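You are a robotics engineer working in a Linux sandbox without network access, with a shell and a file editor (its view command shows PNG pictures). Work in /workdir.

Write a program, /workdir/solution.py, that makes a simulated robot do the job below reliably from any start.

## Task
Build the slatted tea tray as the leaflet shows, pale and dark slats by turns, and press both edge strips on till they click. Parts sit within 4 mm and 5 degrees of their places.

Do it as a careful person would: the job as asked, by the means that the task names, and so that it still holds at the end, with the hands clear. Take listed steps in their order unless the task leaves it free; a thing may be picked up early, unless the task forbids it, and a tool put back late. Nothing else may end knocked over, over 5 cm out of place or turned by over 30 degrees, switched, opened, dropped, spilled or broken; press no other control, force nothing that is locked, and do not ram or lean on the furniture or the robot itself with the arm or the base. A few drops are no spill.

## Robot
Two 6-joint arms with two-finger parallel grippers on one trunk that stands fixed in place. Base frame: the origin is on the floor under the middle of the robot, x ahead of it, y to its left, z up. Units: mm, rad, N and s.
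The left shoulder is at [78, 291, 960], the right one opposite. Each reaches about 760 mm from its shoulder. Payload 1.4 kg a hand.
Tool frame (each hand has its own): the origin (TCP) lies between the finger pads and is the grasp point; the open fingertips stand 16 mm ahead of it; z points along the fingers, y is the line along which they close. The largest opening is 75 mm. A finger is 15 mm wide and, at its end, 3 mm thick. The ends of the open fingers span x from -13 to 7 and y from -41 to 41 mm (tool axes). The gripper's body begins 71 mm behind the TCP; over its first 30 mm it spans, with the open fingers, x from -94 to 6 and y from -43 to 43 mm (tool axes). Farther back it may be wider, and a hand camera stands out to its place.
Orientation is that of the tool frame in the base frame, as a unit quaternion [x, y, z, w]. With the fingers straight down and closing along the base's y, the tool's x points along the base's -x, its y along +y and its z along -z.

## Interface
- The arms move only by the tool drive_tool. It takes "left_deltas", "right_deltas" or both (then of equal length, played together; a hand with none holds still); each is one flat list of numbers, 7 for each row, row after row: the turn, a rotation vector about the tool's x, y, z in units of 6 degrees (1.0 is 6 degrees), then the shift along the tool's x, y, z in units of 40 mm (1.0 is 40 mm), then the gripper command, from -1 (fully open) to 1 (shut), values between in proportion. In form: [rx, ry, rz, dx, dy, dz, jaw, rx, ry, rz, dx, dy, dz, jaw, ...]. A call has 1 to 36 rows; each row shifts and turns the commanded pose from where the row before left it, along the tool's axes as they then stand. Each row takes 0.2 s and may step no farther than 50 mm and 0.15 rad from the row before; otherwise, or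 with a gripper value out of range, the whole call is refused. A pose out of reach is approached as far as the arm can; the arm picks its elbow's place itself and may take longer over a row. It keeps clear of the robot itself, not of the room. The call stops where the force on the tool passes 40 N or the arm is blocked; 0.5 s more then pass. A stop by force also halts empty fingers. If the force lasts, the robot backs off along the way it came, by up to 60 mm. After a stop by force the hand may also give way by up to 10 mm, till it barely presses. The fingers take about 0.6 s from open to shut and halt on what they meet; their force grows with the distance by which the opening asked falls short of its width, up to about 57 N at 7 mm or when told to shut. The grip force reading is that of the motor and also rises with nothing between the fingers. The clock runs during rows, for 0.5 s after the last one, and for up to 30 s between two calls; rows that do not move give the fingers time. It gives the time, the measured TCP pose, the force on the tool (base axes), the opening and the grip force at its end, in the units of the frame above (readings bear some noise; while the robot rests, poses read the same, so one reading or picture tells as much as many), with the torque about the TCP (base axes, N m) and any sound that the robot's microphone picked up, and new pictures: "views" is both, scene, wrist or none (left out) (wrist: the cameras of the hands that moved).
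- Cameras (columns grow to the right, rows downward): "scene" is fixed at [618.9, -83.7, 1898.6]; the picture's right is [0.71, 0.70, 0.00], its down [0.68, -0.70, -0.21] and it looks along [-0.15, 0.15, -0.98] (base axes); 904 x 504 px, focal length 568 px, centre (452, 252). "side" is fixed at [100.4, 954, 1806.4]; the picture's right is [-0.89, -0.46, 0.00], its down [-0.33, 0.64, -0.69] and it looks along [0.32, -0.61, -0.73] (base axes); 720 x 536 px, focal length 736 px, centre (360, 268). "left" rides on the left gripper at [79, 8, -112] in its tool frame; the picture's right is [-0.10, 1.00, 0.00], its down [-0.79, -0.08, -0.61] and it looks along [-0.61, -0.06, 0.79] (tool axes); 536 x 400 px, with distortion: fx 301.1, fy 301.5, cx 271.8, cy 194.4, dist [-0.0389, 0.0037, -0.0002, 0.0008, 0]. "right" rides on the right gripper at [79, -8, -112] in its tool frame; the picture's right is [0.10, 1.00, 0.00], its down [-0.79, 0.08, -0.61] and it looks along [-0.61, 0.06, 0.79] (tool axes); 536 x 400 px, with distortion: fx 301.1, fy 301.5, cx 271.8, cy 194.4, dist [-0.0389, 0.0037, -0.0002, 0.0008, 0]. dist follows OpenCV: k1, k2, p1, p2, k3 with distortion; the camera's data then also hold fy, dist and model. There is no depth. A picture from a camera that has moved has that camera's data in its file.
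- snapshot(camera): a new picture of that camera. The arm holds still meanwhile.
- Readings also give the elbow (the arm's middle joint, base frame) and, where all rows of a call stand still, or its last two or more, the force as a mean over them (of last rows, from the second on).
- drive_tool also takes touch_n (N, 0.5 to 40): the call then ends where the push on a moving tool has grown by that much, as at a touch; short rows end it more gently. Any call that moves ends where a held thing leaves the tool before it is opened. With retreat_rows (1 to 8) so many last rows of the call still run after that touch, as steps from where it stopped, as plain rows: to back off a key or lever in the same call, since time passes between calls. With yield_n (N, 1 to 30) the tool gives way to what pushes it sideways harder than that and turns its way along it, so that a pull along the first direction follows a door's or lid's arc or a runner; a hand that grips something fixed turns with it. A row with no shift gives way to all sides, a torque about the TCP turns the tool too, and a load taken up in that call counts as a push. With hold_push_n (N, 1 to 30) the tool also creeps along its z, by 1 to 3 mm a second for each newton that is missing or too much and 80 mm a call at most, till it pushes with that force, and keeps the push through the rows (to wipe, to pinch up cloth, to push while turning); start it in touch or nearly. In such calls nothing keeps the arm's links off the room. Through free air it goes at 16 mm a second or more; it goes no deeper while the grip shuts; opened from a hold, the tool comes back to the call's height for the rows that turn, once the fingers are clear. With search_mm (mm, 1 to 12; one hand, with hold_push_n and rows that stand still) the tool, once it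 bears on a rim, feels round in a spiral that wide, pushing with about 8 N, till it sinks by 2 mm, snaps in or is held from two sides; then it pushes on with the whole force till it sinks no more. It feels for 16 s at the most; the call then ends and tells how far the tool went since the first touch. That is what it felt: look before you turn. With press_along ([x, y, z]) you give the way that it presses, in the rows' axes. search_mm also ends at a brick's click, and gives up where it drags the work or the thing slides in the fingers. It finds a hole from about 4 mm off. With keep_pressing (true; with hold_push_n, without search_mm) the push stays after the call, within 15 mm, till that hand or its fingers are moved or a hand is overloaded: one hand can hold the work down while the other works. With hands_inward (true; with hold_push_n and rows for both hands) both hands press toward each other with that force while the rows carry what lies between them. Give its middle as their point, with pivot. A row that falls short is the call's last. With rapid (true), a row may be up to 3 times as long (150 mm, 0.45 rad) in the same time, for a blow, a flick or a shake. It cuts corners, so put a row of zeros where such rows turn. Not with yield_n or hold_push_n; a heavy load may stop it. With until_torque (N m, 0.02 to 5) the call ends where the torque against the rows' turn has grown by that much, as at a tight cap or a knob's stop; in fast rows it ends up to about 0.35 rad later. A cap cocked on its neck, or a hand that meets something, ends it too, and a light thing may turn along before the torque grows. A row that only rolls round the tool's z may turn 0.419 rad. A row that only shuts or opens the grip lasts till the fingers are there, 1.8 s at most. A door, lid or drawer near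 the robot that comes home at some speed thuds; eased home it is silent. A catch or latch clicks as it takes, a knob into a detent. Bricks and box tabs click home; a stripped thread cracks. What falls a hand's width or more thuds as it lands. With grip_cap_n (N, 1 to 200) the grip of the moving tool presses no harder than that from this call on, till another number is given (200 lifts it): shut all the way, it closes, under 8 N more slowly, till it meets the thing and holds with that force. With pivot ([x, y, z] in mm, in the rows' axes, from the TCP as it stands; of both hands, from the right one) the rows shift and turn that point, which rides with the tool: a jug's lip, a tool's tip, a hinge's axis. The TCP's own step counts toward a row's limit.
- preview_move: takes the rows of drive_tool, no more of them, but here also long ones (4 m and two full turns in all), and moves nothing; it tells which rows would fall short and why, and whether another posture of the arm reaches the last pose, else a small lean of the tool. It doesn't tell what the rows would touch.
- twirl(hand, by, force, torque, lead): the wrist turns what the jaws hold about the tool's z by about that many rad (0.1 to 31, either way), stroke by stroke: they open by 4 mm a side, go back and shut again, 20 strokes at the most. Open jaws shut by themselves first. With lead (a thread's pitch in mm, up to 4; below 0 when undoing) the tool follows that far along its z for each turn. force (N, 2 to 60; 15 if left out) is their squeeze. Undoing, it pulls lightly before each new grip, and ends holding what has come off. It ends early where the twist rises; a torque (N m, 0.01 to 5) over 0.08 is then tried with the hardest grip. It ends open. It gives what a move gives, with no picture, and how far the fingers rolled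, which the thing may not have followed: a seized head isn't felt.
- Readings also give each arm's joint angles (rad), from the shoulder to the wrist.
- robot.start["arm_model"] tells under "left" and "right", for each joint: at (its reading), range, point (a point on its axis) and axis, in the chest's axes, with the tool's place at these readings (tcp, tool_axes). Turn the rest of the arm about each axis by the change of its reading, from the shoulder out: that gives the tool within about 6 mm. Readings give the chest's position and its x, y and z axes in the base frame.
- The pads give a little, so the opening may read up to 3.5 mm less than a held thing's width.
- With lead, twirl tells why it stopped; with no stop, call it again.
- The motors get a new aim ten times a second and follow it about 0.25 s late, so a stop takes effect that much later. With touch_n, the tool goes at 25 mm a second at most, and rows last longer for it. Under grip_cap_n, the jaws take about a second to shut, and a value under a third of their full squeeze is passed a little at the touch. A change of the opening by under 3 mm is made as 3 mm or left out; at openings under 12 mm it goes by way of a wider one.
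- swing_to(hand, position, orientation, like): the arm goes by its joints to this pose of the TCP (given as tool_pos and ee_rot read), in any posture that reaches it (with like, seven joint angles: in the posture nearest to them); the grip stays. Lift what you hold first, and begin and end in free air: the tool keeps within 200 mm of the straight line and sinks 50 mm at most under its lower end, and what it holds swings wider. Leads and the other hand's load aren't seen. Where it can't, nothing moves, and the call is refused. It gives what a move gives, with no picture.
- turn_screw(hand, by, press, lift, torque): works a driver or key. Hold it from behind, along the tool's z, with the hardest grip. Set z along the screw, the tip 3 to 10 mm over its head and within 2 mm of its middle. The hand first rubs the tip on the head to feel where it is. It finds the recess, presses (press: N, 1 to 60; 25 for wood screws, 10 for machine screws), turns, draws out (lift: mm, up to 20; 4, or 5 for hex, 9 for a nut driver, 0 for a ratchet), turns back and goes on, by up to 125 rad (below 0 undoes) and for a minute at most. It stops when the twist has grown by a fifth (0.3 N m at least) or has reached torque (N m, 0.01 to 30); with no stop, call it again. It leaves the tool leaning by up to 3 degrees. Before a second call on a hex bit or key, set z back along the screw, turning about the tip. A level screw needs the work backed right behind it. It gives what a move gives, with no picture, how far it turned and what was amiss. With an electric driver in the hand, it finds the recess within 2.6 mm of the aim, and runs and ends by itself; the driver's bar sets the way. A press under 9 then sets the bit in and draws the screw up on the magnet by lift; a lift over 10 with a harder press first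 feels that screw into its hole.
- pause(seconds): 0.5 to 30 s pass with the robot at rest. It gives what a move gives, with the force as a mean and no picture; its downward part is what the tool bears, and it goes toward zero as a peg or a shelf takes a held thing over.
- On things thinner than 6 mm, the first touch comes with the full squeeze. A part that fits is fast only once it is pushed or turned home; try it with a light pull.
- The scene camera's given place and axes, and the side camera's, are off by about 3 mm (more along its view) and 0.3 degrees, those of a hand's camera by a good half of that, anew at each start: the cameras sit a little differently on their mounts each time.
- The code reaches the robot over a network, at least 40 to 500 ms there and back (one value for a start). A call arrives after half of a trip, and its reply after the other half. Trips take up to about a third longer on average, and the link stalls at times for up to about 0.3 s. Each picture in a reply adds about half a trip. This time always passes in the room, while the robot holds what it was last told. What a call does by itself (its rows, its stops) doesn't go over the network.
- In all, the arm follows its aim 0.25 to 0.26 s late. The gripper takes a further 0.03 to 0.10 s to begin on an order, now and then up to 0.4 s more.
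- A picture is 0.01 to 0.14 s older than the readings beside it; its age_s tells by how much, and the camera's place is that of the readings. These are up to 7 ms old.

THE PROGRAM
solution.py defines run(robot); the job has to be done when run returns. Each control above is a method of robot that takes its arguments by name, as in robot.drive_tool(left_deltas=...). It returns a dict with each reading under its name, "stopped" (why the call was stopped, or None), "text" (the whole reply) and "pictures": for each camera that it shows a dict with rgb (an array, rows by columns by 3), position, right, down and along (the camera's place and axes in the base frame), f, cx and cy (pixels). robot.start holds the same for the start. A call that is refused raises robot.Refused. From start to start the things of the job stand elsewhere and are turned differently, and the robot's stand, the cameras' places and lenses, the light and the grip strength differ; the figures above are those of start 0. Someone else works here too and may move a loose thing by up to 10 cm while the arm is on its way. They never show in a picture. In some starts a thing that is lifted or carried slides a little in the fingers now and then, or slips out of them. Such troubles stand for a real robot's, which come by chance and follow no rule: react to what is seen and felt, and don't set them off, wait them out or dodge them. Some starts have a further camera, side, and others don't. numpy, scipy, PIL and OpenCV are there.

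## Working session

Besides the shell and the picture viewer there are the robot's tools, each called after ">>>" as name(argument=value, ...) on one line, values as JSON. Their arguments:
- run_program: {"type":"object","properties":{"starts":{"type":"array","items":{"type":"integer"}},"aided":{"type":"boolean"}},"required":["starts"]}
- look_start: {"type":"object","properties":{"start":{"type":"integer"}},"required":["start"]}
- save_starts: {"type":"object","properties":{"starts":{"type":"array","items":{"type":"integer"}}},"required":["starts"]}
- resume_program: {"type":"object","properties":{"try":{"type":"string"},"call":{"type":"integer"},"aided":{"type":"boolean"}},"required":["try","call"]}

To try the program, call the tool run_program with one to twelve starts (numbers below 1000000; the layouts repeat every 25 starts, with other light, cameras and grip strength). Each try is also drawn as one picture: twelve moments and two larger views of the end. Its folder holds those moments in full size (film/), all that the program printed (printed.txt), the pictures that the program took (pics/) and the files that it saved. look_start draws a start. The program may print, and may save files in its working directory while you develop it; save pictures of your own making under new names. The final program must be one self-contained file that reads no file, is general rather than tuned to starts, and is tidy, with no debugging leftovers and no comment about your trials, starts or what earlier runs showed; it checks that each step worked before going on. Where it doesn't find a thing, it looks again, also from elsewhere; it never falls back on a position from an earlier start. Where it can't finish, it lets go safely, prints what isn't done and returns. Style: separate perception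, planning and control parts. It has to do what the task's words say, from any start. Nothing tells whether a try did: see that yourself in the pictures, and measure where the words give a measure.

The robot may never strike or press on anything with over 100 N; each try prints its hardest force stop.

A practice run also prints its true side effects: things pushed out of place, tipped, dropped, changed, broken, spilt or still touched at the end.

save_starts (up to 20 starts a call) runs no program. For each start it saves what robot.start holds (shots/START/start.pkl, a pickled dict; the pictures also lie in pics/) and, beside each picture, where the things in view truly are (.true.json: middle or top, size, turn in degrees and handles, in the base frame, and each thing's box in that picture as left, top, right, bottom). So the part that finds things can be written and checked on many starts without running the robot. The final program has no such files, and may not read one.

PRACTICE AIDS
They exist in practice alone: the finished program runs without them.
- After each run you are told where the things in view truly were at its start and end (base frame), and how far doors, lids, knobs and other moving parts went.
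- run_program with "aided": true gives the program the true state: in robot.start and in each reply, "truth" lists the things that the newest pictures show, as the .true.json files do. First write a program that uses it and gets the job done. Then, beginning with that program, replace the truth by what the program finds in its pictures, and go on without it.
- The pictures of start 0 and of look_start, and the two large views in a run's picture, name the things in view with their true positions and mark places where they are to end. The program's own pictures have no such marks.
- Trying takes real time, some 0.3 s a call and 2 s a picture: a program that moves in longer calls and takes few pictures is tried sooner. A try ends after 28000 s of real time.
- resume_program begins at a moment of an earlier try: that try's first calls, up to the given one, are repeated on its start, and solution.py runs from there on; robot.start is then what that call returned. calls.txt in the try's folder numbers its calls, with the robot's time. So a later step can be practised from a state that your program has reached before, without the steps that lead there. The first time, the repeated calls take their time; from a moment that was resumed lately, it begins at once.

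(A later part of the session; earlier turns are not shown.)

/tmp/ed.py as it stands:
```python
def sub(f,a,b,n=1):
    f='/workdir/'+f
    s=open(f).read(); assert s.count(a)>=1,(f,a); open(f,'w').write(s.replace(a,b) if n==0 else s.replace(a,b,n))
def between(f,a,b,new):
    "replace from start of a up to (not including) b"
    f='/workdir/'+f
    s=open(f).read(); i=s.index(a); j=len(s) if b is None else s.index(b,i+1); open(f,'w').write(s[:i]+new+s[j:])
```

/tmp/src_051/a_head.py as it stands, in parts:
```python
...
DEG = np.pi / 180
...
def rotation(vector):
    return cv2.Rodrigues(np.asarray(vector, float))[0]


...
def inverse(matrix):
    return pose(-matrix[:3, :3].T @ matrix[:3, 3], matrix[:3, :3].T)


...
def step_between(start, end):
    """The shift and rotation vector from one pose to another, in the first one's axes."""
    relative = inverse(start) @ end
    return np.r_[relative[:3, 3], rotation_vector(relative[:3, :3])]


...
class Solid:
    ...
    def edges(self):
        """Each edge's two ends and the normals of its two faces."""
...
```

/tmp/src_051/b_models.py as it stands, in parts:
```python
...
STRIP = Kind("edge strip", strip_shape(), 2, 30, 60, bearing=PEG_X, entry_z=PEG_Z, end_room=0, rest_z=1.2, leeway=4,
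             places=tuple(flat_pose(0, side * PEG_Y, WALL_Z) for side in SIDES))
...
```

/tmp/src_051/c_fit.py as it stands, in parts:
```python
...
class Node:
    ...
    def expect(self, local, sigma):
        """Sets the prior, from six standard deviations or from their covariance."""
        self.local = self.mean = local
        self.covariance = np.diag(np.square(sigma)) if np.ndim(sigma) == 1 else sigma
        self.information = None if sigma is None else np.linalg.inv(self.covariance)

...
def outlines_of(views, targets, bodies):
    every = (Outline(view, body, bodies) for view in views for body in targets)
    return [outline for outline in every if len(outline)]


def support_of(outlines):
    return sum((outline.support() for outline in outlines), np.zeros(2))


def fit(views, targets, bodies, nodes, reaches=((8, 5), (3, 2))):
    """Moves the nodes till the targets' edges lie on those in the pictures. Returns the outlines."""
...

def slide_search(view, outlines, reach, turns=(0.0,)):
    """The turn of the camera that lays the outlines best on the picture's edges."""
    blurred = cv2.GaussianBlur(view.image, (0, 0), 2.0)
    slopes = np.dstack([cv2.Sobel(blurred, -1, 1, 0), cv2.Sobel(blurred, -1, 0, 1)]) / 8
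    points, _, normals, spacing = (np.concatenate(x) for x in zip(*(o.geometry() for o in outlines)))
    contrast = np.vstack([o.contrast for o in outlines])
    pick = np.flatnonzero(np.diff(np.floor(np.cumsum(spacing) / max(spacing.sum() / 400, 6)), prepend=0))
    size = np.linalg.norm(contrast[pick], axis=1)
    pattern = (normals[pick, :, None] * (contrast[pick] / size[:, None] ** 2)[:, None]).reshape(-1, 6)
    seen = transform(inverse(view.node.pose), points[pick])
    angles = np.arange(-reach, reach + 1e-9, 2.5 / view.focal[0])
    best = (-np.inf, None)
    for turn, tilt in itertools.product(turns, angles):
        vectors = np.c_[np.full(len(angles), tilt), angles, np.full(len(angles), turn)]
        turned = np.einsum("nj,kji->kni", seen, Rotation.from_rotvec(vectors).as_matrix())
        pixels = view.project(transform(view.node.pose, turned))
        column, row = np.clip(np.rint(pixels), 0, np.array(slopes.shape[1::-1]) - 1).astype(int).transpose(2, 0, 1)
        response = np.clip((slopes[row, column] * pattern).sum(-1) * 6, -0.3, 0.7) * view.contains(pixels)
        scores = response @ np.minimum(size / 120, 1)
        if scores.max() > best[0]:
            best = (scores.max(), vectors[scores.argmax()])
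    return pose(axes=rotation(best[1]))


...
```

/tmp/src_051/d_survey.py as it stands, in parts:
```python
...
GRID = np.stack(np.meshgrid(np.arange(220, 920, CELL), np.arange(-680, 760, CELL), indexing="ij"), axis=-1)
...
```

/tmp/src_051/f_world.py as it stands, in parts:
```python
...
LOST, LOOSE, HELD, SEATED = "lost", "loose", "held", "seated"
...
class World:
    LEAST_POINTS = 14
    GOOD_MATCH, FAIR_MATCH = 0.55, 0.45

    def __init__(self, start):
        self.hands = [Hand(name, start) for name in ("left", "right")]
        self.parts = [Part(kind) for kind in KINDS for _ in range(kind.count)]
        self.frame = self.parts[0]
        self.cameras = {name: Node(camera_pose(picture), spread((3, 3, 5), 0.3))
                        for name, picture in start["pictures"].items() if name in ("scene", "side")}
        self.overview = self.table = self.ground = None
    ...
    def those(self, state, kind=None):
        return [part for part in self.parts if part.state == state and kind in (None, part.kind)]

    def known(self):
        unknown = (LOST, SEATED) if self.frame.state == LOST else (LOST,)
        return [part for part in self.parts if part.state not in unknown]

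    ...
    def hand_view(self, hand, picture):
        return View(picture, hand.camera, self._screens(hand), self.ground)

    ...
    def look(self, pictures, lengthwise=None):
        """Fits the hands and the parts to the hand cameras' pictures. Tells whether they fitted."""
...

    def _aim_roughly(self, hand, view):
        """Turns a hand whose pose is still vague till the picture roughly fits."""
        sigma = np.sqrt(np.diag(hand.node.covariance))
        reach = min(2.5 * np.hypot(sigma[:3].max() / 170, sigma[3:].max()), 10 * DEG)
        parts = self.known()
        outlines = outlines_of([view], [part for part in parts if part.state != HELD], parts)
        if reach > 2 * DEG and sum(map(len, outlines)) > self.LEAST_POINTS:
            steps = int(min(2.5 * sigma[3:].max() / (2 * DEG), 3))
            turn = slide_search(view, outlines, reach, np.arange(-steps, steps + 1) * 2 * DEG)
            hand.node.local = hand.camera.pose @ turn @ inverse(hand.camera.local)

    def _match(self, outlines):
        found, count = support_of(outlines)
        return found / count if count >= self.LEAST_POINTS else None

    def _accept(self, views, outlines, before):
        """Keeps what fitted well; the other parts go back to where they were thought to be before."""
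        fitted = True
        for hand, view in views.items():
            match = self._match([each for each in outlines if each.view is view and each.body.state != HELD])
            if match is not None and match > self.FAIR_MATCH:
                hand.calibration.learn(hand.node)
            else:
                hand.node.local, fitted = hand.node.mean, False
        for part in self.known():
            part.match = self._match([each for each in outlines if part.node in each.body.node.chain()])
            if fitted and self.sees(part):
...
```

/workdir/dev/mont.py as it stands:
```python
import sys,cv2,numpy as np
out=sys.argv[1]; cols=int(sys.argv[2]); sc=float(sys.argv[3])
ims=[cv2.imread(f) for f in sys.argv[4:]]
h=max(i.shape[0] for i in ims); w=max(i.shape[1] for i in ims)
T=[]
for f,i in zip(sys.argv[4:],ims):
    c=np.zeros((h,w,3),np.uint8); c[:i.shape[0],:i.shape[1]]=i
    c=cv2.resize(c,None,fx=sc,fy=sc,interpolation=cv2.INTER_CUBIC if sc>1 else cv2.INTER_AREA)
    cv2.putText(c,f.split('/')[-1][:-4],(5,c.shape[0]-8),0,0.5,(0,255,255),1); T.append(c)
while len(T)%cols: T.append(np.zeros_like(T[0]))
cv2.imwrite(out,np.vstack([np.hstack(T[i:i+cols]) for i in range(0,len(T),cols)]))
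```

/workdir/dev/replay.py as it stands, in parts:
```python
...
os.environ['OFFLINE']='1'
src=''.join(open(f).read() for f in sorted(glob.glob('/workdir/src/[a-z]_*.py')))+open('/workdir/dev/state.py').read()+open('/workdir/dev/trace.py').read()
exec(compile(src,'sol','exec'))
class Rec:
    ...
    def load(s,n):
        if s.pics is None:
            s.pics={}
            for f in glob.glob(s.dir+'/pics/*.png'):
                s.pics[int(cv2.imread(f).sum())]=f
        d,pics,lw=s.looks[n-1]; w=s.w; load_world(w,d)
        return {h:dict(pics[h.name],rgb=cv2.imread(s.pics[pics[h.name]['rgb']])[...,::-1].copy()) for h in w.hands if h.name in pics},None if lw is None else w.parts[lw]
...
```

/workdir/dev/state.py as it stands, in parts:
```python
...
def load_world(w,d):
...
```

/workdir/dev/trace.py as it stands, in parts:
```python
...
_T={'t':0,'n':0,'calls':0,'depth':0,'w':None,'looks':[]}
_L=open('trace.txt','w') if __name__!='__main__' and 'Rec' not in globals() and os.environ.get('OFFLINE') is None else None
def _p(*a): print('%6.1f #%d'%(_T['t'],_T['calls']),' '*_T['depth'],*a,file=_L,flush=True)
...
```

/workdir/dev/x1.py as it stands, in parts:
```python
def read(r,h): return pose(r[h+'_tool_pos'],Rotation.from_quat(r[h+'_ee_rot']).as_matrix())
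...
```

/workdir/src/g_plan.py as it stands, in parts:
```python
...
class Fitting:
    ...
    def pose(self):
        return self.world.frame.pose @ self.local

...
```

```bash
cd /workdir; cat > dev/t_first.py <<'EOF'
import sys; sys.argv=sys.argv[:1]+sys.argv[1:]
exec(open('/workdir/dev/replay.py').read().split("if __name__")[0])
os.makedirs('/tmp/rp',exist_ok=True); os.chdir('/tmp/rp')
r=Rec(sys.argv[1]); n=int(sys.argv[2]); w=r.w
pics,lw=r.load(n)
hand,pic=list(pics.items())[0]
parts=w.known()
for p in parts: p.node.expect(p.node.local,p.sigma)
view=w.hand_view(hand,pic); hand.calibration.expect(hand.node)
sig=np.sqrt(np.diag(hand.node.covariance)); print('sigma',sig[:3],sig[3:]/DEG, 'reach',2.5*np.hypot(sig[:3].max()/170,sig[3:].max())/DEG)
start=hand.node.local; starts={p:p.node.local for p in parts}
nodes=[hand.node]+[p.node for p in parts]
res=[]
for a,b in itertools.product(range(-12,13,3),repeat=2):
    hand.node.local=start
    for p in parts: p.node.local=starts[p]
    hand.node.local=hand.camera.pose@pose(axes=rotation((a*DEG,b*DEG,0)))@inverse(hand.camera.local)
    o=fit([view],parts,parts,nodes,((14,10),(6,4),(2.5,2)))
    s=step_between(start,hand.node.local); f,c=support_of(o)
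    res.append((f/c,f,a,b,s[:3],s[3:]/DEG))
for x in sorted(res,key=lambda x:-x[0])[:6]: print('%.2f %.0f'%x[:2],*x[2:])
EOF
time python3 dev/t_first.py 053_start168 4; python3 dev/t_first.py 043_start118 4
```

```text
sigma [19.2 25.2 24.8] [3.2 4.6 4. ] reach 24.183085367652993
0.95 1105 0 0 [-2.9 -0.9  2.6] [-1.7 -0.1 -2.7]
0.81 930 0 3 [-1.4 -0.4  4.2] [-1.8 -0.3 -2.4]
0.64 740 -3 3 [ 4.1 -7.9 -2.1] [-4.4 -2.3 -3.3]
0.56 613 -3 6 [-15.1  16.3   6.5] [-3.6 -0.8 -3.3]
0.44 497 -3 0 [-14.7   0.4  10.5] [-0.9 -1.   0.8]
0.37 426 0 -3 [-14.    4.7   6.7] [2.4 2.  1.5]
sigma [19.2 25.1 24.7] [3.2 4.6 4. ] reach 24.099996303472878
0.94 1093 0 3 [10.3  4.7 -3.5] [-1.5  0.1 -2.6]
0.57 667 3 0 [ 8.2 13.1 -5.9] [ 2.4  2.1 -1. ]
0.54 599 -3 6 [-2.9 23.5 -0.3] [-3.1 -0.3 -3. ]
0.54 600 3 3 [-0.7 -4.7  4.3] [-4.2  2.8 -2.8]
0.51 573 0 6 [ 1.  16.4  2.2] [-3.9 -0.9 -3.2]
0.43 415 -3 9 [-14.8  41.7   5.2] [-3.9 -0.8 -3.2]
real	0m31.376s
user	0m31.439s
sys	0m0.080s
```

```bash
cd /workdir; nproc; cp -r src /tmp/src_053; cat > /tmp/e2.py <<'EOF'
import sys; sys.path.insert(0,'/workdir/dev')
from ed import *
sub('src/c_fit.py','''def slide_search(view, outlines, reach, turns=(0.0,)):
    """The turn of the camera that lays the outlines best on the picture's edges."""
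''','''def slide_search(view, outlines, reach, turns, most=8):
    """The turns of the camera that lay the outlines best on the picture's edges, well apart and the best first."""
''')
sub('src/c_fit.py','''    best = (-np.inf, None)
    for turn, tilt in itertools.product(turns, angles):
        vectors = np.c_[np.full(len(angles), tilt), angles, np.full(len(angles), turn)]
        turned = np.einsum("nj,kji->kni", seen, Rotation.from_rotvec(vectors).as_matrix())
''','''    vectors, scores = np.array([*itertools.product(angles, angles, turns)]), []
    for batch in np.array_split(vectors, len(vectors) // 50 + 1):
        turned = np.einsum("nj,kji->kni", seen, Rotation.from_rotvec(batch).as_matrix())
''')
sub('src/c_fit.py','''        scores = response @ np.minimum(size / 120, 1)
        if scores.max() > best[0]:
            best = (scores.max(), vectors[scores.argmax()])
    return pose(axes=rotation(best[1]))
''','''        scores.extend(response @ np.minimum(size / 120, 1))
    vectors, best = vectors[np.argsort(scores)[::-1]], []
    while len(vectors) and len(best) < most:
        best.append(pose(axes=rotation(vectors[0])))
        vectors = vectors[np.linalg.norm(vectors[:, :2] - vectors[0, :2], axis=1) > 1.8 * DEG]
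    return best
''')
between('src/f_world.py','    def _aim_roughly(self, hand, view):','    def _match(self, outlines):','''    def _aim_roughly(self, hand, view):
        """Turns a hand whose pose is still vague till the picture fits.

        Parts that lie side by side fit in several ways by their long edges, so the likeliest turns are tried out.
        """
        sigma = np.sqrt(np.diag(hand.node.covariance))
        reach = min(2.5 * np.hypot(sigma[:3].max() / 170, sigma[3:].max()), 10 * DEG)
        parts = self.known()
        standing = [part for part in parts if part.state != HELD]
        outlines = outlines_of([view], standing, parts)
        if reach < 2 * DEG or sum(map(len, outlines)) <= self.LEAST_POINTS:
            return
        steps = int(min(2.5 * sigma[3:].max() / (2 * DEG), 3))
        first, *others = slide_search(view, outlines, reach, np.arange(-steps, steps + 1) * 2 * DEG)
        camera, nodes, best = hand.camera.pose, [part.node for part in standing], (-1.0, None)
        for turn in [first, pose()] + others:
            hand.node.local = camera @ turn @ inverse(hand.camera.local)
            match = self._match(fit([view], standing, parts, [hand.node] + nodes, ((12, 7), (4, 2.5)))) or 0.0
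            best = (match, hand.node.local) if match > best[0] + 0.08 else best
            for node in nodes:
                node.local = node.mean
            if match > self.SURE_MATCH:
                break
        hand.node.local = best[1]

''')
sub('src/f_world.py','GOOD_MATCH, FAIR_MATCH = 0.55, 0.45','SURE_MATCH, GOOD_MATCH, FAIR_MATCH = 0.72, 0.55, 0.45')
EOF
python3 /tmp/e2.py; sed -n '/def _aim_roughly/,/def _accept/p' src/f_world.py | tail -12
cat > dev/t_cal.py <<'EOF'
# t_cal.py srcdir out: match of the hand views for early looks of all recorded runs
import sys,glob,pickle,os,multiprocessing as mp,time
os.environ['OFFLINE']='1'; os.environ['OMP_NUM_THREADS']='1'
code=open('/workdir/dev/replay.py').read().split("if __name__")[0].replace("/workdir/src/",sys.argv[1]+'/').replace("+open('/workdir/dev/trace.py').read()","")
exec(code); cv2.setNumThreads(1)
_a=World._accept; OUT=[]
def acc(self,views,outlines,before):
    for h,v in views.items():
        m=self._match([e for e in outlines if e.view is v and e.body.state!=HELD]); s=step_between(h.node.mean,h.node.local)
        sg=np.sqrt(np.diag(np.linalg.inv(h.node.information)))
        OUT.append((h.name,m,s,2.5*np.hypot(sg[:3].max()/170,sg[3:].max())/DEG))
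    return _a(self,views,outlines,before)
World._accept=acc
def one(d):
    res=[]
    try:
        r=Rec(os.path.basename(d))
        for n in range(1,7):
            OUT.clear(); a=r.load(n); t=time.process_time(); r.w.look(*a); res+=[(os.path.basename(d),n,*o,time.process_time()-t) for o in OUT]
    except Exception as e: print(d,repr(e))
    return res
if __name__=='__main__':
    ds=[os.path.dirname(f) for f in sorted(glob.glob('/workdir/runs/0[345]*/looks.pkl')) if os.path.getsize(f)>0]
    seen={}; 
    for d in ds: seen[d.split('start')[-1]]=d
    ds=[d for d in seen.values()]
    with mp.Pool(os.cpu_count()) as p: R=sum(p.map(one,ds),[])
    pickle.dump(R,open(sys.argv[2],'wb')); print(len(R))
EOF
time python3 dev/t_cal.py /workdir/src /tmp/cal_new.pkl 2>&1 | tail; 
```

```text
2
            best = (match, hand.node.local) if match > best[0] + 0.08 else best
            for node in nodes:
                node.local = node.mean
            if match > self.SURE_MATCH:
                break
        hand.node.local = best[1]

    def _match(self, outlines):
        found, count = support_of(outlines)
        return found / count if count >= self.LEAST_POINTS else None

    def _accept(self, views, outlines, before):
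/workdir/runs/041_start72 IndexError('list index out of range')
407
real	3m34.737s
user	6m37.448s
sys	0m3.985s
```

```bash
cd /workdir; python3 dev/t_cal.py /tmp/src_053 /tmp/cal_old.pkl 2>&1 | tail -1; cat > /tmp/cmp.py <<'EOF'
import pickle,numpy as np
np.set_printoptions(precision=1,suppress=True)
A=pickle.load(open('/tmp/cal_old.pkl','rb')); B=pickle.load(open('/tmp/cal_new.pkl','rb'))
print('time',np.mean([a[-1] for a in A]),np.mean([b[-1] for b in B]),max(b[-1] for b in B))
for a,b in zip(A,B):
    assert a[:3]==b[:3]
    ma,mb=a[3] or 0,b[3] or 0
    if min(ma,mb)<0.75 or abs(ma-mb)>0.05: print(a[0][4:],a[1],'%.2f %.2f reach %.0f'%(ma,mb,a[5]),'dt %.1f dr %.1f'%(np.linalg.norm(a[4][:3]-b[4][:3]),np.degrees(np.linalg.norm(a[4][3:]-b[4][3:]))))
EOF
python3 /tmp/cmp.py
```

```text
407
time 0.5453256244668303 0.783697283240786 1.8605413639999995
start73 4 0.66 0.76 reach 23 dt 6.5 dr 1.4
start118 4 0.60 0.94 reach 24 dt 15.4 dr 4.9
start118 5 0.59 0.88 reach 6 dt 7.4 dr 2.8
start154 1 0.84 0.99 reach 21 dt 14.5 dr 3.8
start154 3 0.71 0.71 reach 4 dt 0.0 dr 0.0
start154 4 0.71 0.96 reach 24 dt 8.7 dr 1.7
start168 4 0.61 0.95 reach 24 dt 22.4 dr 1.8
start168 5 0.46 0.90 reach 5 dt 31.9 dr 0.9
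start168 6 0.62 0.59 reach 4 dt 4.0 dr 0.4
start169 3 0.74 0.74 reach 4 dt 0.0 dr 0.0
```

```bash
cd /workdir; sed -i 's/SURE_MATCH, GOOD_MATCH, FAIR_MATCH = 0.72/SURE_MATCH, GOOD_MATCH, FAIR_MATCH = 0.88/; s/if match > best\[0\] + 0.08 else best/if match > best[0] + 0.06 else best/' src/f_world.py; cat > dev/stat_slip.py <<'EOF'
import glob,re
for d in sorted(glob.glob('/workdir/runs/0[2345]*')):
    try: L=open(d+'/trace.txt').read().split('\n')
    except: continue
    for i,l in enumerate(L):
        if 'MISHAP' in l and 'slipped out' in l:
            co=[x for x in L[:i] if 'carry_out' in x or 'turn_over' in x]
            if not co: continue
            co=re.sub(r' +',' ',co[-1]); m=re.search(r'carry_out ([a-z ]+)\((\S+) (\S+) \S+\|(\S+)\) (\w+) off(\S+) p(\d+)',co)
            t=[x for x in L[max(0,i-3):i] if 'TEXT' in x]; pos=re.search(r'tool_pos: (\[[^\]]*\])',t[-1])[1] if t else ''
            sv=[x for x in L[i:] if 'SURVEY' in x][:1]
            k=m[1] if m else '?'
            after=re.findall(k+r'\([^)]*\)|lost',re.sub(r' +',' ',sv[0])) if sv and m else ''
            print(d[-12:],m.groups() if m else co[:60],pos,re.sub(r'\.\d| 7[34]\d\.\d|'+k,'',' '.join(after)) if m else '')
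EOF
python3 dev/stat_slip.py | cut -c1-200; python3 - <<'EOF'
import sys; sys.argv=['x']
exec(open('/workdir/dev/replay.py').read().split("if __name__")[0])
for run in ('053_start170','053_start171','053_start166','053_start168','053_start151','053_start172'):
    r=Rec(run); load_world(r.w,r.looks[0][0]); t=r.w.table
    P=GRID[t]; c=P[np.abs(P[:,1]-100)<100]; print(run,c[:,0].min(),c[:,0].max(),P[:,1].min(),P[:,1].max(), [p.pose[:2,3].round() for p in r.w.those(LOOSE,STRIP)])
EOF
```

```text
/032_start39 ('edge strip', '400.0', '23.1', '89.8', 'left', '0', '10') [408.2, 41.8, 837.9] (308 12|-90) (400 25|-93)
/032_start39 ('edge strip', '400.3', '25.3', '-93.7', 'left', '0', '10') [409.7, 45.9, 833.3] (308 12|-90) (399 27|-93)
/032_start41 ('dark slat', '714.6', '-312.7', '43.7', 'right', '58', '47') [675.0, -350.6, 822.1] (706 -313|45)
/032_start44 ('dark slat', '753.9', '-219.9', '16.2', 'right', '34', '47') [554.0, -150.7, 835.3] (632 -180|21)
/033_start28 ('edge strip', '433.2', '103.8', '85.7', 'left', '0', '15') [429.0, 101.7, 840.9] (406 108|-99) (331 114|-88)
/033_start43 ('edge strip', '336.9', '118.1', '84.5', 'left', '0', '15') [339.1, 113.8, 838.5] (311 124|-90) (485 454|-0)
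/035_start37 ('edge strip', '491.3', '400.7', '0.6', 'left', '20', '20') [470.9, 397.9, 831.8] (481 380|7)
/035_start49 ('edge strip', '325.8', '579.9', '89.6', 'left', '0', '10') [324.0, 585.2, 839.1] (321 579|90)
/037_start42 ('edge strip', '562.9', '-447.2', '-0.4', 'right', '0', '15') [546.5, -454.3, 837.0] (552 -441|1)
/037_start52 ('edge strip', '436.2', '57.8', '85.3', 'left', '0', '10') [424.7, 65.5, 834.7] (428 60|-95) (318 74|-90)
/037_start52 ('edge strip', '488.2', '435.6', '-0.1', 'left', '0', '15') [477.2, 430.9, 826.5] (481 434|-0)
/037_start57 ('bearer', '508.4', '179.7', '1.3', 'left', '0', '10') [518.6, 172.0, 830.0] (508 183|1) (458 141|0)
044_start132 ('bearer', '519.9', '164.8', '1.3', 'left', '0', '10') [516.3, 169.9, 820.1] (516 166|1) (470 126|0)
044_start133 ('edge strip', '367.8', '37.4', '-89.9', 'left', '0', '15') [428.1, 118.3, 842.1] (355 54|-81) (356 532|91)
044_start133 ('pale slat', '462.4', '-249.7', '-92.0', 'right', '20', '30') [453.4, -268.4, 830.9] (460 -257|88)
044_start134 ('edge strip', '378.4', '35.8', '-90.0', 'left', '0', '15') [367.2, 38.3, 838.4] (326 37|-90) (386 42|-87)
s/050_start2  968.5 #619 turn_over edge strip(510.1 77.3 802.4|-89.8) [538.7, 231.1, 841.9] 
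/051_start14 ('drip pan', '537.3', '403.1', '3.9', 'left', '0', '15') [540.0, 391.6, 821.9] (529 401|3)
s/051_start2 ('edge strip', '454.2', '-211.9', '-30.1', 'right', '40', '30') [407.1, -186.8, 824.9] (446 -213|-30)
s/051_start9 ('edge strip', '369.9', '24.6', '-90.1', 'left', '0', '15') [358.6, 37.3, 836.7] (321 26|-90) (389 29|-93)
s/051_start9 ('edge strip', '389.0', '29.6', '-93.4', 'left', '-90', '5') [369.7, -49.2, 836.8] (320 26|-90) (383 27|-93)
053_start155 ('edge strip', '337.9', '155.6', '89.7', 'left', '0', '15') [474.0, 497.9, 794.9] (488 435|0) (473 488|-0)
053_start170 ('edge strip', '371.5', '109.4', '-90.2', 'left', '0', '15') [366.3, 108.7, 836.6] (507 435|14) lost
053_start173 ('edge strip', '417.0', '111.5', '-88.9', 'left', '0', '15') [406.0, 113.2, 826.3] (414 113|-89) (357 168|87)
053_start170 346.0 916.0 -335.0 754.0 [array([466.,  96.]), array([392.,  72.])]
053_start171 295.0 916.0 -389.0 754.0 [array([403.,  55.]), array([341.,  49.])]
053_start166 286.0 916.0 -380.0 754.0 [array([382.,  63.]), array([328.,  80.])]
053_start168 298.0 916.0 -278.0 754.0 [array([347., 120.]), array([415., 148.])]
053_start151 289.0 916.0 -431.0 595.0 [array([413.,   1.]), array([348.,  -5.])]
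053_start172 295.0 916.0 -380.0 754.0 [array([425.,  21.]), array([341.,  36.])]
```

```bash
cd /workdir; ls runs/053_start170/film; python3 dev/mont.py /tmp/m.jpg 2 0.8 runs/053_start170/look035.jpg runs/053_start170/look034.jpg; grep -n "#182 *TEXT" runs/053_start170/trace.txt | cut -c1-900
```

```text
00_0s.png
01_55s.png
02_107s.png
03_231s.png
04_352s.png
05_553s.png
06_759s.png
07_906s.png
08_1077s.png
09_1417s.png
10_1659s.png
11_1899s.png
167: 276.4 #182    TEXT t: 276.4 | left_tool_pos: [366.3, 108.7, 836.6] | left_joint angles: [0.555, 0.415, 0.0, 1.89, 0.691, 1.339, -1.03] | left joints allow a turn about the tool's z of: [0.873, -3.316] | heard: thud, thud | stopped in row 7 (left hand): the held thing left the tool; the commanded pose is now the measured one
```

```bash
cd /workdir; python3 dev/summ.py 053 | awk '/^==/{r=$2} {if (match($0,/ w[0-9]+/)) {w=substr($0,RSTART+2,RLENGTH-2)+0; if ((w>=3 || /!/) && r!~/168|170/) print r, $0}}' | cut -c5-200; grep -n -B14 "MISHAP right arm: stopped" runs/053_start155/trace.txt | sed -e 's/  */ /g' | cut -c1-190
```

```text
start151 L421 dark slat(527 -278|-86) right off7 p15 ->(429 67 788|0) pl2 | 109s c39 in3 w4 lk81-90  SLID [-1 0 -0] [-0 2 0] 1s
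start151 L481 strip(330 420|90) left off0 p10 ->(354 -7 800|-89) pl1 | 218s c80 in2 w19 lk91-99  HIGH
start151 L607 strip(525 291 739|-0) left off20 p25 ->(506 -4 801|-89) pl0 | 485s c193 in4 w58 lk101-112 
start155 L74 strip(337 155|89) left off0 p15 ->(472 490|0) plNone | 23s c8 in0 w0 lk19-21  !left arm: the edge strip slipped out
start155 L412 hook dark slat(765 -136 739|-79) push right [774 -135 752] [93 7 -57] by [-127 -27. -0.] | 20s c7 in0 w0 lk76-77  !right arm: stopped in row 2 (right hand): the force o
start155 L450 hook dark slat(656 -157|-78) push right [672 -154 759.] [97 2 -24] by [-127. -27 -0.] | 15s c2 in0 w0 lk80-81  !right arm: stopped in row 2 (right hand): the force o
start155 L534 strip(489 436|0) left off0 p10 ->(346 129 800|-90) pl1 | 61s c31 in1 w3 lk94-99  seat[0.3 -0.1 2.1 0.3 0.2 1.6]
start155 L587 strip(473 487|0) left off0 p10 ->(498 129 801|-90) pl0 | 51s c23 in1 w3 lk101-106 
start157 L377 dark slat(563 -333|-89) right off0 p15 ->(433 20 788|-1) pl0 | 122s c43 in2 w5 lk74-83  SLID [-1 0 0] [-0 5 -0] 1s
start157 L541 strip(472 276 739|0) left off0 p10 ->(354 -50 800|-91) pl0 | 94s c37 in1 w4 lk102-108 
start157 L606 strip(474 220 739|0) left off60 p30 ->(507 -54 801|-91) pl1 | 182s c70 in2 w16 lk110-118 
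start161 L115 bearer(516 275|-3) left off0 p10 ->(386 43 775|-89) pl0 | 90s c41 in1 w6 lk23-28 
start167 L575 strip(471 310|0) left off40 p30 ->(499 -48 800|-89) pl0 | 73s c27 in1 w3 lk105-110 
start169 L66 pull_frame (488 80|90) | 5s c1 in0 w0 lk15-16  !the frame is not where it was
start171 L244 pale slat(456 -287|-87) right off0 p15 ->(423 70 788|0) pl1 | 94s c37 in2 w4 lk48-56  SLID [0. 0 1] [0 3 -0.] 1s
start172 L227 pale slat(400 -251|-83) right off0 p10 ->(428 18 788|-0) pl2 | 11s c2 in0 w0 lk46-48  !the pale slat is not where it was
start172 L306 pale slat(504 -251|86) right off0 p20 ->(428 92 788|-0) pl1 | 66s c26 in2 w3 lk61-67  SLID [0 0 0] [-0 4 -0] 1s
start173 L20 strip(417 111|-88) left off0 p15 ->(364 598|105) plNone | 22s c9 in0 w0 lk7-8  HIGH !left arm: the edge strip slipped out
409- 710.6 #433 . r [415.1 126.8 837. ] e [ 1.4 0.1 -4.2] [-0.3 0.7 -0. ] F [ 0.5 0.7 -1.4] o31.9 
410- 710.6 #435 LOOK 75 ok r[-0.2 -0.4 1.1][ 0. -0. 0.1] l[ 0.2 -0.1 -0. ][ 0. -0. -0.] seat[-0.8 -0.2 -0.4 -0.8 0.3 -0.4] M92 fr88
411- 710.6 #435 push right [ 774.9 -135.2 752.9] [ 93.6 7.9 -57.7] by [-127.2 -27. -0. ] c2.2
412- 710.6 #435 hook dark slat(765.5 -136.5 739.9|-79.1) push right [ 774.9 -135.2 752.9] [ 93.6 7.9 -57.7] by [-127.2 -27. -0. ] c2.2
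413- 720.2 #436 . r [ 774.8 -134.8 835.6] e [ 0.9 1.2 -3. ] [-0.3 0.5 -0.4] F [ 4.2 1.5 -0.3] o0.0 
414- 720.2 #437 LOOK 76 ok r[ 0.5 -1.8 -2.7][ 0.3 0.1 -0.3] M96 
415- 723.2 #438 . r [ 779.1 -133.7 794.9] e [3.8 0.4 7.1] [-0.1 -0.5 -0.1] F [-6.4 -1.1 2.3] o0.0 
416- 723.2 #439 LOOK 77 ok r[ 0.8 0. -2.4][ 0.2 -0. 0.1] M91 
417- 725.5 #440 . r [ 778.3 -134.8 774.3] e [ 2. -0.3 3.6] [-0.1 -0.3 -0.1] F [-3.8 -1.6 0.5] o0.0 room6/5 q [ 17.2 88.3 0. 29.2 -0.7 92.6 -81.3]
418- 726.3 #441 . r [ 776.5 -135.5 766.8] e [ 1.9 -0.9 -1.4] [-0.4 0.2 -0.2] F [0.3 0.4 0. ] o0.0 room7/5 q [ 17.3 88.7 0. 29.6 -0.7 92.6 -81.2]
419- 727.1 #442 . r [ 775.5 -135.8 765.9] e [ 1.2 -1. -4.9] [-0.6 0.6 -0.3] F [ 6.3 2.1 -1.6] o0.0 room8/5 q [ 17.3 88.1 0. 30.8 -1.3 92.6 -81.1]
420- 727.9 #443 . r [ 776.4 -133.7 771.4] e [ 1.7 -1.3 -3.3] [-0.4 0.5 -0. ] F [12.8 4.3 -3.3] o0.0 room9/6 q [ 17.3 87.1 0. 32.2 -2.3 92.1 -81.1]
421- 730.3 #444 . r [ 781. -132.7 757.2] e [ 5.2 0.1 15.6] [ 0.2 -2. 0. ] F [-21.8 -7.2 7.1] o0.0 room4/4 q [ 17.3 91.3 0. 29.1 -6. 92.2 -81.2]
422- 731.3 #445 TEXT t: 731.3 | right_tool_pos: [781.0, -127.4, 773.7] | right_joint angles: [0.304, 1.6, 0.0, 0.511, -0.119, 1.613, -1.424] | right joints allow a turn about the tool's z of
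423: 731.3 #445 MISHAP right arm: stopped in row 2 (right hand): the force on the tool passed its limit at 40 N (the readings are from after the stop); the commanded pose is now the measured
--
442- 768.0 #461 . r [ 781.4 -132.7 758.6] e [ 6.8 0.5 24.4] [ 1. -2.3 -0.2] F [-5.7 -2.2 2.4] o0.0 
443- 769.4 #462 . r [ 783.4 -131.9 757.7] e [ 8.6 1.2 29.6] [ 1.2 -3.1 -0.3] F [-6.1 -2.1 3.2] o0.0 
444- 774.6 #463 . r [ 661.6 -156.2 759.1] e [14. 3.6 32.4] [ 1.3 -4.8 0.1] F [ 3.5 -0.1 -0.1] o0.0 
445- 776.4 #464 . r [ 663. -154.6 779.3] e [-2.5 -0.5 -1.2] [ 0.2 1. -0.1] F [ 0.1 0.8 -2.7] o0.0 
446- 776.4 #464 survey
447- 786.2 #466 . r [ 180.9 -524.1 995.5] e [ 2. -3.8 5.4] [0.3 0.5 0.3] F [ 1.1 -1.6 0.1] o0.0 
448- 786.2 #468 SURVEY frame(422.8 128.9 740.2|90.0) seated edge strip(488.5 436.2 740.0|-0.2) edge strip(473.3 487.8 740.0|0.1) seated seated seated seated seated seated dark slat(656.4 -15
449- 786.2 #468 push right [ 672.4 -154.5 759. ] [ 97.9 2.3 -24.9] by [-127. -27.7 -0. ] c0.4
450- 786.2 #468 hook dark slat(656.4 -157.4 740.0|-78.8) push right [ 672.4 -154.5 759. ] [ 97.9 2.3 -24.9] by [-127. -27.7 -0. ] c0.4
451- 797.2 #469 . r [ 666.8 -163.4 841.7] e [-2.8 -4.3 -2.1] [-0. 1.4 -0.7] F [-1.6 0. -2.1] o0.0 room8/6 q [ 17.2 68.9 0. 31.8 50.4 89.9 -79.4]
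452- 797.2 #470 LOOK 80 ok r[0.4 2.5 0.4][ 0. 0.1 -0.1] M99 fr100 da99*
453- 800.2 #471 . r [ 672.1 -157.7 790.1] e [-5. -4.2 -4.8] [-0.2 1.7 -0.4] F [-19.2 -7.1 -1.6] o0.0 room5/4 q [ 17.6 76.1 0. 28.7 46.8 89.7 -79.7]
454- 800.2 #472 LOOK 81 ok r[ 1.1 2.9 -1.6][0. 0.1 0.1] M96 da96*
455- 801.5 #473 TEXT t: 801.5 | right_tool_pos: [673.6, -150.3, 789.2] | right_joint angles: [0.305, 1.347, 0.0, 0.506, 0.824, 1.566, -1.391] | right joints allow a turn about the tool's z o
456: 801.5 #473 MISHAP right arm: stopped in row 2 (right hand): the force on the tool passed its limit at 40 N (the readings are from after the stop); the commanded pose is now the measured
```

```bash
cd /workdir; sed -n 607,720p runs/053_start151/trace.txt | grep -v follow | sed -e 's/  */ /g' | cut -c1-175 | sed -n '10,75p' | cut -d' ' -f3-; sed -n '607,$p' runs/053_start151/trace.txt | grep LOOK | sed -e 's/  */ /g' -e 's/ok l.*grip/grip/' | cut -c1-150
```

```text
. l [499.9 292.3 757. ] e [0.5 0.6 4.4] [-0.4 0.1 -0.2] F [-2. -0.2 3.9] o48.4 
. l [501.5 292.5 757. ] e [2.1 0.6 4.3] [-0.3 -0.4 -0.3] F [-3.1 0.8 4.6] o29.2 
. r [ 360.8 -237. 932.9] e [0.2 1.4 2.8] [-0.6 0.3 -0.3] F [-2.5 -0.4 -2. ] o75.2 
. l [507. 26.9 843.9] e [ 0.5 5.2 -4. ] [0.5 0.5 0.7] F [-4.2 2.8 -0.9] o29.2 [-6.9 -0.3 23.1 -7. 3.1 29.7]
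tool left [ 0. -0. 0.]
LOOK 103 ok l[-0.4 0. -0.7][ 0. 0.5 -0. ] r[-0.1 -0. 0.1][-0. 0. -0.] grip[ 0.3 -0.1 0.2][-0.3 -0.2 0.1] off[-7.9 -1.8 23.9 -8. 1.9 29.1] M97 fr89 ed57 ed97
. l [505.5 21.3 834.1] e [-1.1 4.9 -7.8] [0.6 0.7 0.3] F [-10.9 6.6 -2.2] o29.2 [-1.2 -0.6 13. -1.3 -0.4 20.6]
. l [506.6 20.5 836.4] e [-0.2 5. -5.6] [0.7 0.7 0.3] F [-3.8 2.7 -0.5] o29.2 [-0.4 0.9 15.1 -0.5 0.6 23.1]
LOOK 104 ok l[-0. -0. 0.4][ 0. 0.1 -0. ] r[-0. -0. 0.1][ 0. -0. -0.] grip[ 0.1 -0. 0. ][ 0. -0. -0.] off[-0.8 -0.3 14.4 -1. -1. 22.3] M91 fr89 ed64 ed91
_work_in 
. l [506.8 19.1 822.5] e [0.5 3.4 2.2] [0.5 0.3 0.2] F [ 4.5 -2. 2.4] o29.2 [1.3 1.3 0.7 1.2 0.8 9.9]
. l [506.4 19.6 824.2] e [ 2.1 4.8 -5.8] [ 1.1 -0.2 0.4] F [10.9 -6.4 -0.3] o29.2 [ 1.1 0.9 1.3 0.8 0.5 13.4]
. l [507.2 18.8 821.5] e [0.7 1.5 4.5] [-0.9 0.2 0. ] F [ 7.5 -2.1 1.2] o29.2 [1.4 1.5 0.9 1.3 1.5 7.4]
. l [506.4 18.4 821.4] e [1.9 2.1 4.7] [-1. 0.1 0.3] F [2.7 0.4 2.9] o29.2 [1.8 0.6 0.6 1.7 0.9 7.4]
. l [505.9 18.8 823.7] e [ 2.7 3.4 -6.5] [ 1.1 -0.3 0.3] F [ 3.5 -2. -0.6] o29.2 [ 1.9 0.6 0.7 1.6 -0.1 13. ]
. l [506.4 19.1 821.6] e [0.6 1. 5.5] [-1.3 -0.1 0.2] F [-7.8 4.8 1.5] o29.2 [1. 0.5 1.2 1. 1.1 7.1]
. l [506.4 18.6 821.3] e [2.3 1.8 5.4] [-1.2 0. 0.5] F [3.1 0.2 3.7] o29.2 [1.5 0.4 1.2 1.4 1.2 6.3]
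. l [504.7 17.7 823.9] e [ 1.4 1.7 -6.2] [ 0.8 -0.5 -0. ] F [-7.5 3.4 -0.7] o29.2 [ 3. -0.4 0.5 2.7 -1.6 13.8]
. l [506.7 19.4 821.3] e [0.9 0.9 6.1] [-1.6 0.1 -0. ] F [-2.6 2.7 2. ] o29.2 [0.6 0.7 1.4 0.6 1.5 5.9]
. l [506.7 18.5 821.6] e [2.4 1.5 6.7] [-1.5 -0.1 0.3] F [0.6 1.9 2.7] o29.2 [1.5 0.4 2. 1.5 2. 5.9]
. l [504.9 19.5 824.8] e [ 2.9 3.2 -5.3] [ 0.7 -0.6 0. ] F [ 5.1 -3.6 0.4] o29.2 [ 1.3 0.6 1.3 0.9 -2.5 15. ]
. l [506.3 18.8 823.4] e [1.7 0.1 9.2] [-1.9 0.4 -0.1] F [-2. 1.4 3.2] o29.2 [ 1.2 1.3 4. 1.1 -0.6 7.2]
. l [506.4 18.6 821.5] e [3.7 1.2 7.7] [-1.3 -0.1 0.6] F [1.2 0.3 2.1] o29.2 [1.1 0.5 3.1 1.1 1.1 3.9]
. l [506.1 18.7 822. ] e [ 4.2 2.7 11.6] [-0.5 -0.5 0.4] F [ 8.5 -3.3 5.2] o29.2 [1.3 0.5 1.9 1.3 0.8 7. ]
. l [505.6 18.1 821. ] e [ 2.9 -0.6 10.4] [-1.2 -0.6 0.3] F [-11.1 5.8 1.8] o29.2 [ 2.2 0. -0.2 2.1 0.3 7.5]
. l [505.4 20.4 825.8] e [ 2.7 0.7 -4.5] [ 0.2 -0.5 -0.3] F [ 3.8 -2.7 0.1] o29.2 [ 0.6 0.6 1.4 0.1 -1.3 17.4]
. l [507. 19.7 822.2] e [ 2.9 -0.8 6. ] [-1.7 -0.1 -0.1] F [1.1 0.3 2.2] o29.2 [0.6 1.6 1.2 0.5 1. 8.5]
. l [506.7 18.6 821.4] e [ 4.7 -0.3 5.5] [-1.4 -0.3 0.4] F [-1.1 2.8 1. ] o29.2 [1.5 0.6 0.9 1.4 1.9 7.1]
. l [505.5 19.8 825.1] e [ 4.4 1.6 -5. ] [ 0.5 -0.8 -0.1] F [ 0.3 -1.4 -1.1] o29.2 [ 1.1 0.3 1.2 0.7 -0.4 16. ]
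. l [506.8 19.4 820.8] e [ 3.1 -1.2 5.6] [-1.8 -0.1 0. ] F [-4.7 3.5 0.1] o29.2 [0.6 0.5 0.6 0.6 2.1 5.9]
. l [506.6 18.8 821. ] e [ 4.5 -0.3 6. ] [-1.6 -0.2 0.1] F [-2.9 1.9 1. ] o29.2 [1.2 0.5 1.1 1.1 1.5 5.7]
. l [504.4 19.7 825.4] e [ 4.6 1.2 -4.7] [ 0.5 -0.5 -0.2] F [10.2 -4.9 -0.4] o29.2 [ 1.2 0.3 1.5 0.7 -3.4 16.3]
. l [505.3 19.4 822.9] e [ 3. -1.4 8.6] [-2.3 -0.5 -0.5] F [-3.8 3.1 1.8] o29.2 [ 0.6 1. 2.8 0.6 -2. 7.8]
. l [506.2 19.3 822.1] e [5.3 0.1 8.1] [-1.4 -0.5 0.6] F [1.2 0.8 3.6] o29.2 [0.5 0.1 3.5 0.5 1.7 4.7]
. l [505.8 18.6 823. ] e [ 4.9 -0.4 12.7] [-0.5 -1.2 0.2] F [ 6. -3.2 4.8] o29.2 [1.4 0.1 3. 1.4 0.9 7.8]
. l [505.3 17.9 821.8] e [ 5. -1.4 11.2] [-1.1 -0.9 0.2] F [-3.6 2.2 2.5] o29.2 [ 2.3 -0.1 0.8 2.2 -0.2 8.1]
. l [505.2 20.8 827.4] e [ 4.1 -0.8 -2.9] [-0.2 -0.7 -0.3] F [ 7.4 -4.9 0.8] o29.2 [ 0.4 0.3 2.3 -0.3 -1.3 20.1]
. l [505.4 20.2 822.2] e [ 3.1 -2.2 6. ] [-1.9 -0.6 -0.5] F [-0.4 0.1 4.1] o29.2 [ 0.1 0.5 0.8 -0. -0.9 9.1]
. l [506.5 19.3 821.9] e [ 5.4 -1.2 5.9] [-1.4 -0.7 0.3] F [ 0.9 -0.1 1.4] o29.2 [0.9 0.3 1.3 0.8 2.2 7.5]
. l [505.5 20.6 826.7] e [ 5.1 0.9 -3.4] [ 0.3 -0.8 -0.4] F [11.2 -6.9 -0.8] o29.2 [ 0.4 0.3 2.4 -0.1 -0.4 18.2]
. l [507. 20.3 821.8] e [ 4.2 -1.9 6.6] [-1.9 -0.5 -0.4] F [ 6. -3.3 1.5] o29.2 [-0.2 1.1 1.5 -0.2 2.2 7.1]
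. l [506.7 19.2 821.1] e [ 5.6 -1. 6.1] [-1.6 -0.4 0. ] F [ 3.9 -1. 2.3] o29.2 [0.8 0.2 1.2 0.8 2.4 5.8]
. l [504.9 20.5 826. ] e [ 6.1 1. -4.1] [ 0.1 -1. -0. ] F [-4.7 1.8 -0.9] o29.2 [ 0.5 0.1 1.5 -0.1 -1.6 17.8]
. l [505.1 19.6 823.8] e [ 3.8 -2.2 9.6] [-2.3 -0.5 -0.6] F [ 7.7 -2.2 2.2] o29.2 [ 0.4 0.4 3.8 0.3 -1.7 8.7]
. l [505.8 19.5 822. ] e [ 5.8 -0.6 8. ] [-1.5 -0.7 0.3] F [-3.4 2.4 1.2] o29.2 [ 0.3 -0.1 3.3 0.3 1. 4.8]
. l [505.5 19.4 822.3] e [ 6. 0.2 11.9] [-0.4 -1. 0.1] F [ 4.5 -2.9 5.5] o29.2 [ 0.6 -0.2 2.4 0.6 0.7 6.9]
. l [505.6 18.9 821.5] e [ 5.5 -1.6 11. ] [-1.1 -1.1 0.1] F [-7.1 3.3 0.9] o29.2 [ 1.3 -0.1 0.5 1.2 0.8 8. ]
. l [505.5 21. 826.8] e [ 5.1 -1.1 -3.5] [-0.2 -0.7 -0.3] F [ 6.2 -4.2 -0.4] o29.2 [ 0.2 0.2 1.8 -0.4 -0.3 19.4]
. l [505.8 20.7 822. ] e [ 4.2 -2.2 5.8] [-2.2 -0.6 -0.7] F [-2.5 1.9 2. ] o29.2 [-0.3 0.7 0.3 -0.4 -0.3 9.6]
. l [506.4 19.5 821.6] e [ 6.2 -1.2 5.5] [-1.6 -0.8 0.1] F [-0.4 1.6 0.7] o29.2 [0.7 0.3 0.7 0.6 2. 7.6]
. l [505.7 20.5 826.1] e [ 6.2 0.6 -4. ] [ 0.4 -0.9 -0.2] F [ 4.7 -3.3 -0.4] o29.2 [ 0.4 -0. 2. -0.1 0.7 17.4]
. l [506.6 19.7 821.8] e [ 4.7 -2.7 6.6] [-1.8 -0.6 -0.4] F [ 7.6 -2.8 0.8] o29.2 [0.4 0.4 1.5 0.3 2.3 7. ]
. l [506.5 19.2 821.3] e [ 6.2 -1.5 6.3] [-1.7 -0.6 0.1] F [-0.1 0.2 1.4] o29.2 [0.8 0. 1.3 0.8 2.6 6.1]
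. l [504.3 20.7 826.2] e [ 6.2 0.5 -3.9] [ 0.2 -1. -0.4] F [ 5. -3.2 -0.5] o29.2 [ 0.4 0.1 1.8 -0.2 -3. 17.9]
. l [505.1 20. 823.2] e [ 4.5 -2.5 8.9] [-2.5 -0.4 -0.7] F [-4.3 2.4 1.4] o29.2 [ 0.1 0.5 2.8 0. -1.9 8.6]
. l [505.9 19.5 821.7] e [ 6.6 -1.1 7.7] [-1.7 -0.5 0.3] F [ 1.7 -1.2 2.3] o29.2 [ 0.4 -0.3 2.6 0.4 1.6 5.1]
. l [506.3 19.6 821.2] e [ 7.7 0.5 10.9] [-0.6 -0.8 0.3] F [-5.3 2.2 3.7] o29.2 [0.5 0.1 1. 0.4 1.9 6.4]
. l [506.2 19.8 820.9] e [ 6.4 -1.5 10.3] [-1.3 -0.8 0.1] F [-3.1 0.9 3.7] o29.2 [ 0.5 0.3 -0.4 0.4 1.4 7.7]
. l [500.4 25.5 847.4] e [ 0.6 3.5 -9.8] [ 0.8 1. -0.1] F [ 4.3 -4.2 -0.4] o29.2 [-5.2 -5.7 26.1 -5.4 -5.2 34.2]
LOOK 105 ok l[-0.8 -0.4 -0. ][ 0.1 0.4 -0. ] r[-0.2 -0.3 -0.2][0. 0. 0.] grip[-0.4 -0. -0.1][-0.1 0.3 -0.1] off[-6.1 -7. 26.8 -6.1 -7.5 32.4] M95 fr90 ed54 ed95
. l [504.1 22.2 845.8] e [-0.4 4.7 -2.7] [ 0.5 0.8 -0.1] F [-2.6 0.6 -0.4] o29.2 [-1.7 -1.4 24.4 -1.9 -1.6 32.9]
. l [506. 21.1 837.2] e [ 0.2 4.4 -3. ] [ 0.5 0.7 -0.2] F [-5. 1.6 -1. ] o29.2 [-0.6 0.4 15.8 -0.7 0.3 24.3]
LOOK 106 ok l[ 0.1 -0.1 -0.2][-0. 0. 0.] r[ 0.1 -0. 0.1][ 0. -0. 0.] grip[-0.1 0. 0.2][-0.2 0.1 -0.1] off[-2. -0.2 15.6 -2.1 -1.2 23.5] M92 fr89 ed60 ed92
_work_in 
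. l [507.5 19.8 822.6] e [1.5 3.2 2.7] [ 0.3 0.6 -0.1] F [ 1.6 -0.5 3.1] o29.2 [ 0.7 1.8 1. 0.5 2.2 10.8]
. l [506.8 19.1 821. ] e [1.8 2.2 4.5] [-0.8 0.2 -0.1] F [-0.5 -0.4 1.1] o29.2 [1. 1.2 1. 1. 1.7 6.6]
1230.1 #620 LOOK 101 ok l[-0.4 -0.2 0.4][-0. 0.1 -0.1] M95 fr82
1233.3 #622 LOOK 102 ok l[-0.2 0.4 -0.1][-0. 0. -0.1] M85 fr80
1250.6 #632 LOOK 103 grip[ 0.3 -0.1 0.2][-0.3 -0.2 0.1] off[-7.9 -1.8 23.9 -8. 1.9 29.1] M97 fr89 ed57 ed97
1256.3 #637 LOOK 104 grip[ 0.1 -0. 0. ][ 0. -0. -0.] off[-0.8 -0.3 14.4 -1. -1. 22.3] M91 fr89 ed64 ed91
1379.6 #690 LOOK 105 grip[-0.4 -0. -0.1][-0.1 0.3 -0.1] off[-6.1 -7. 26.8 -6.1 -7.5 32.4] M95 fr90 ed54 ed95
1386.1 #695 LOOK 106 grip[-0.1 0. 0.2][-0.2 0.1 -0.1] off[-2. -0.2 15.6 -2.1 -1.2 23.5] M92 fr89 ed60 ed92
1501.5 #744 LOOK 107 grip[-0.1 -0. -0.1][-0. 0.6 0. ] off[-4.9 -5.7 28.6 -5. -6.2 31.5] M95 fr89 ed56 ed95
1507.4 #749 LOOK 108 grip[0. 0. 0.1][-0.1 0.1 -0. ] off[-0.7 -0. 17.2 -0.8 -1. 25.5] M94 fr88 ed61 ed94
1615.0 #796 LOOK 109 grip[-0. -0. -0.2][-0. 1.1 0. ] off[-3.7 -4.6 30.2 -3.7 -4. 30.9] M97 fr89 ed62 ed97
1620.6 #801 LOOK 110 grip[-0. -0. -0.][-0. 0.1 0. ] off[-1.2 -1.1 16.1 -1.3 -1.6 24.1] M92 fr87 ed63 ed92 da73
1704.5 #838 LOOK 111 grip[ 0.1 -0. -0. ][0. 0.7 0. ] off[ 0.2 -0.4 1.5 0.1 -0.3 4. ] M77 fr89 ed63 ed77
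1711.6 #844 LOOK 112 ok l[0.5 0.3 0.2][-0.1 0.1 -0. ] r[0.2 0.1 0. ][-0. 0. 0.1] seat[-0.2 -0.4 1.5 -0.2 0. 1.8] M85 fr86 ed60 da68
1726.5 #848 LOOK 113 ok r[-0.4 0.7 -0.2][ 0. -0.1 0. ] seat[-0.2 -0.2 1.5 -0.2 0.1 1.8] fr78 ed57 pa42
```

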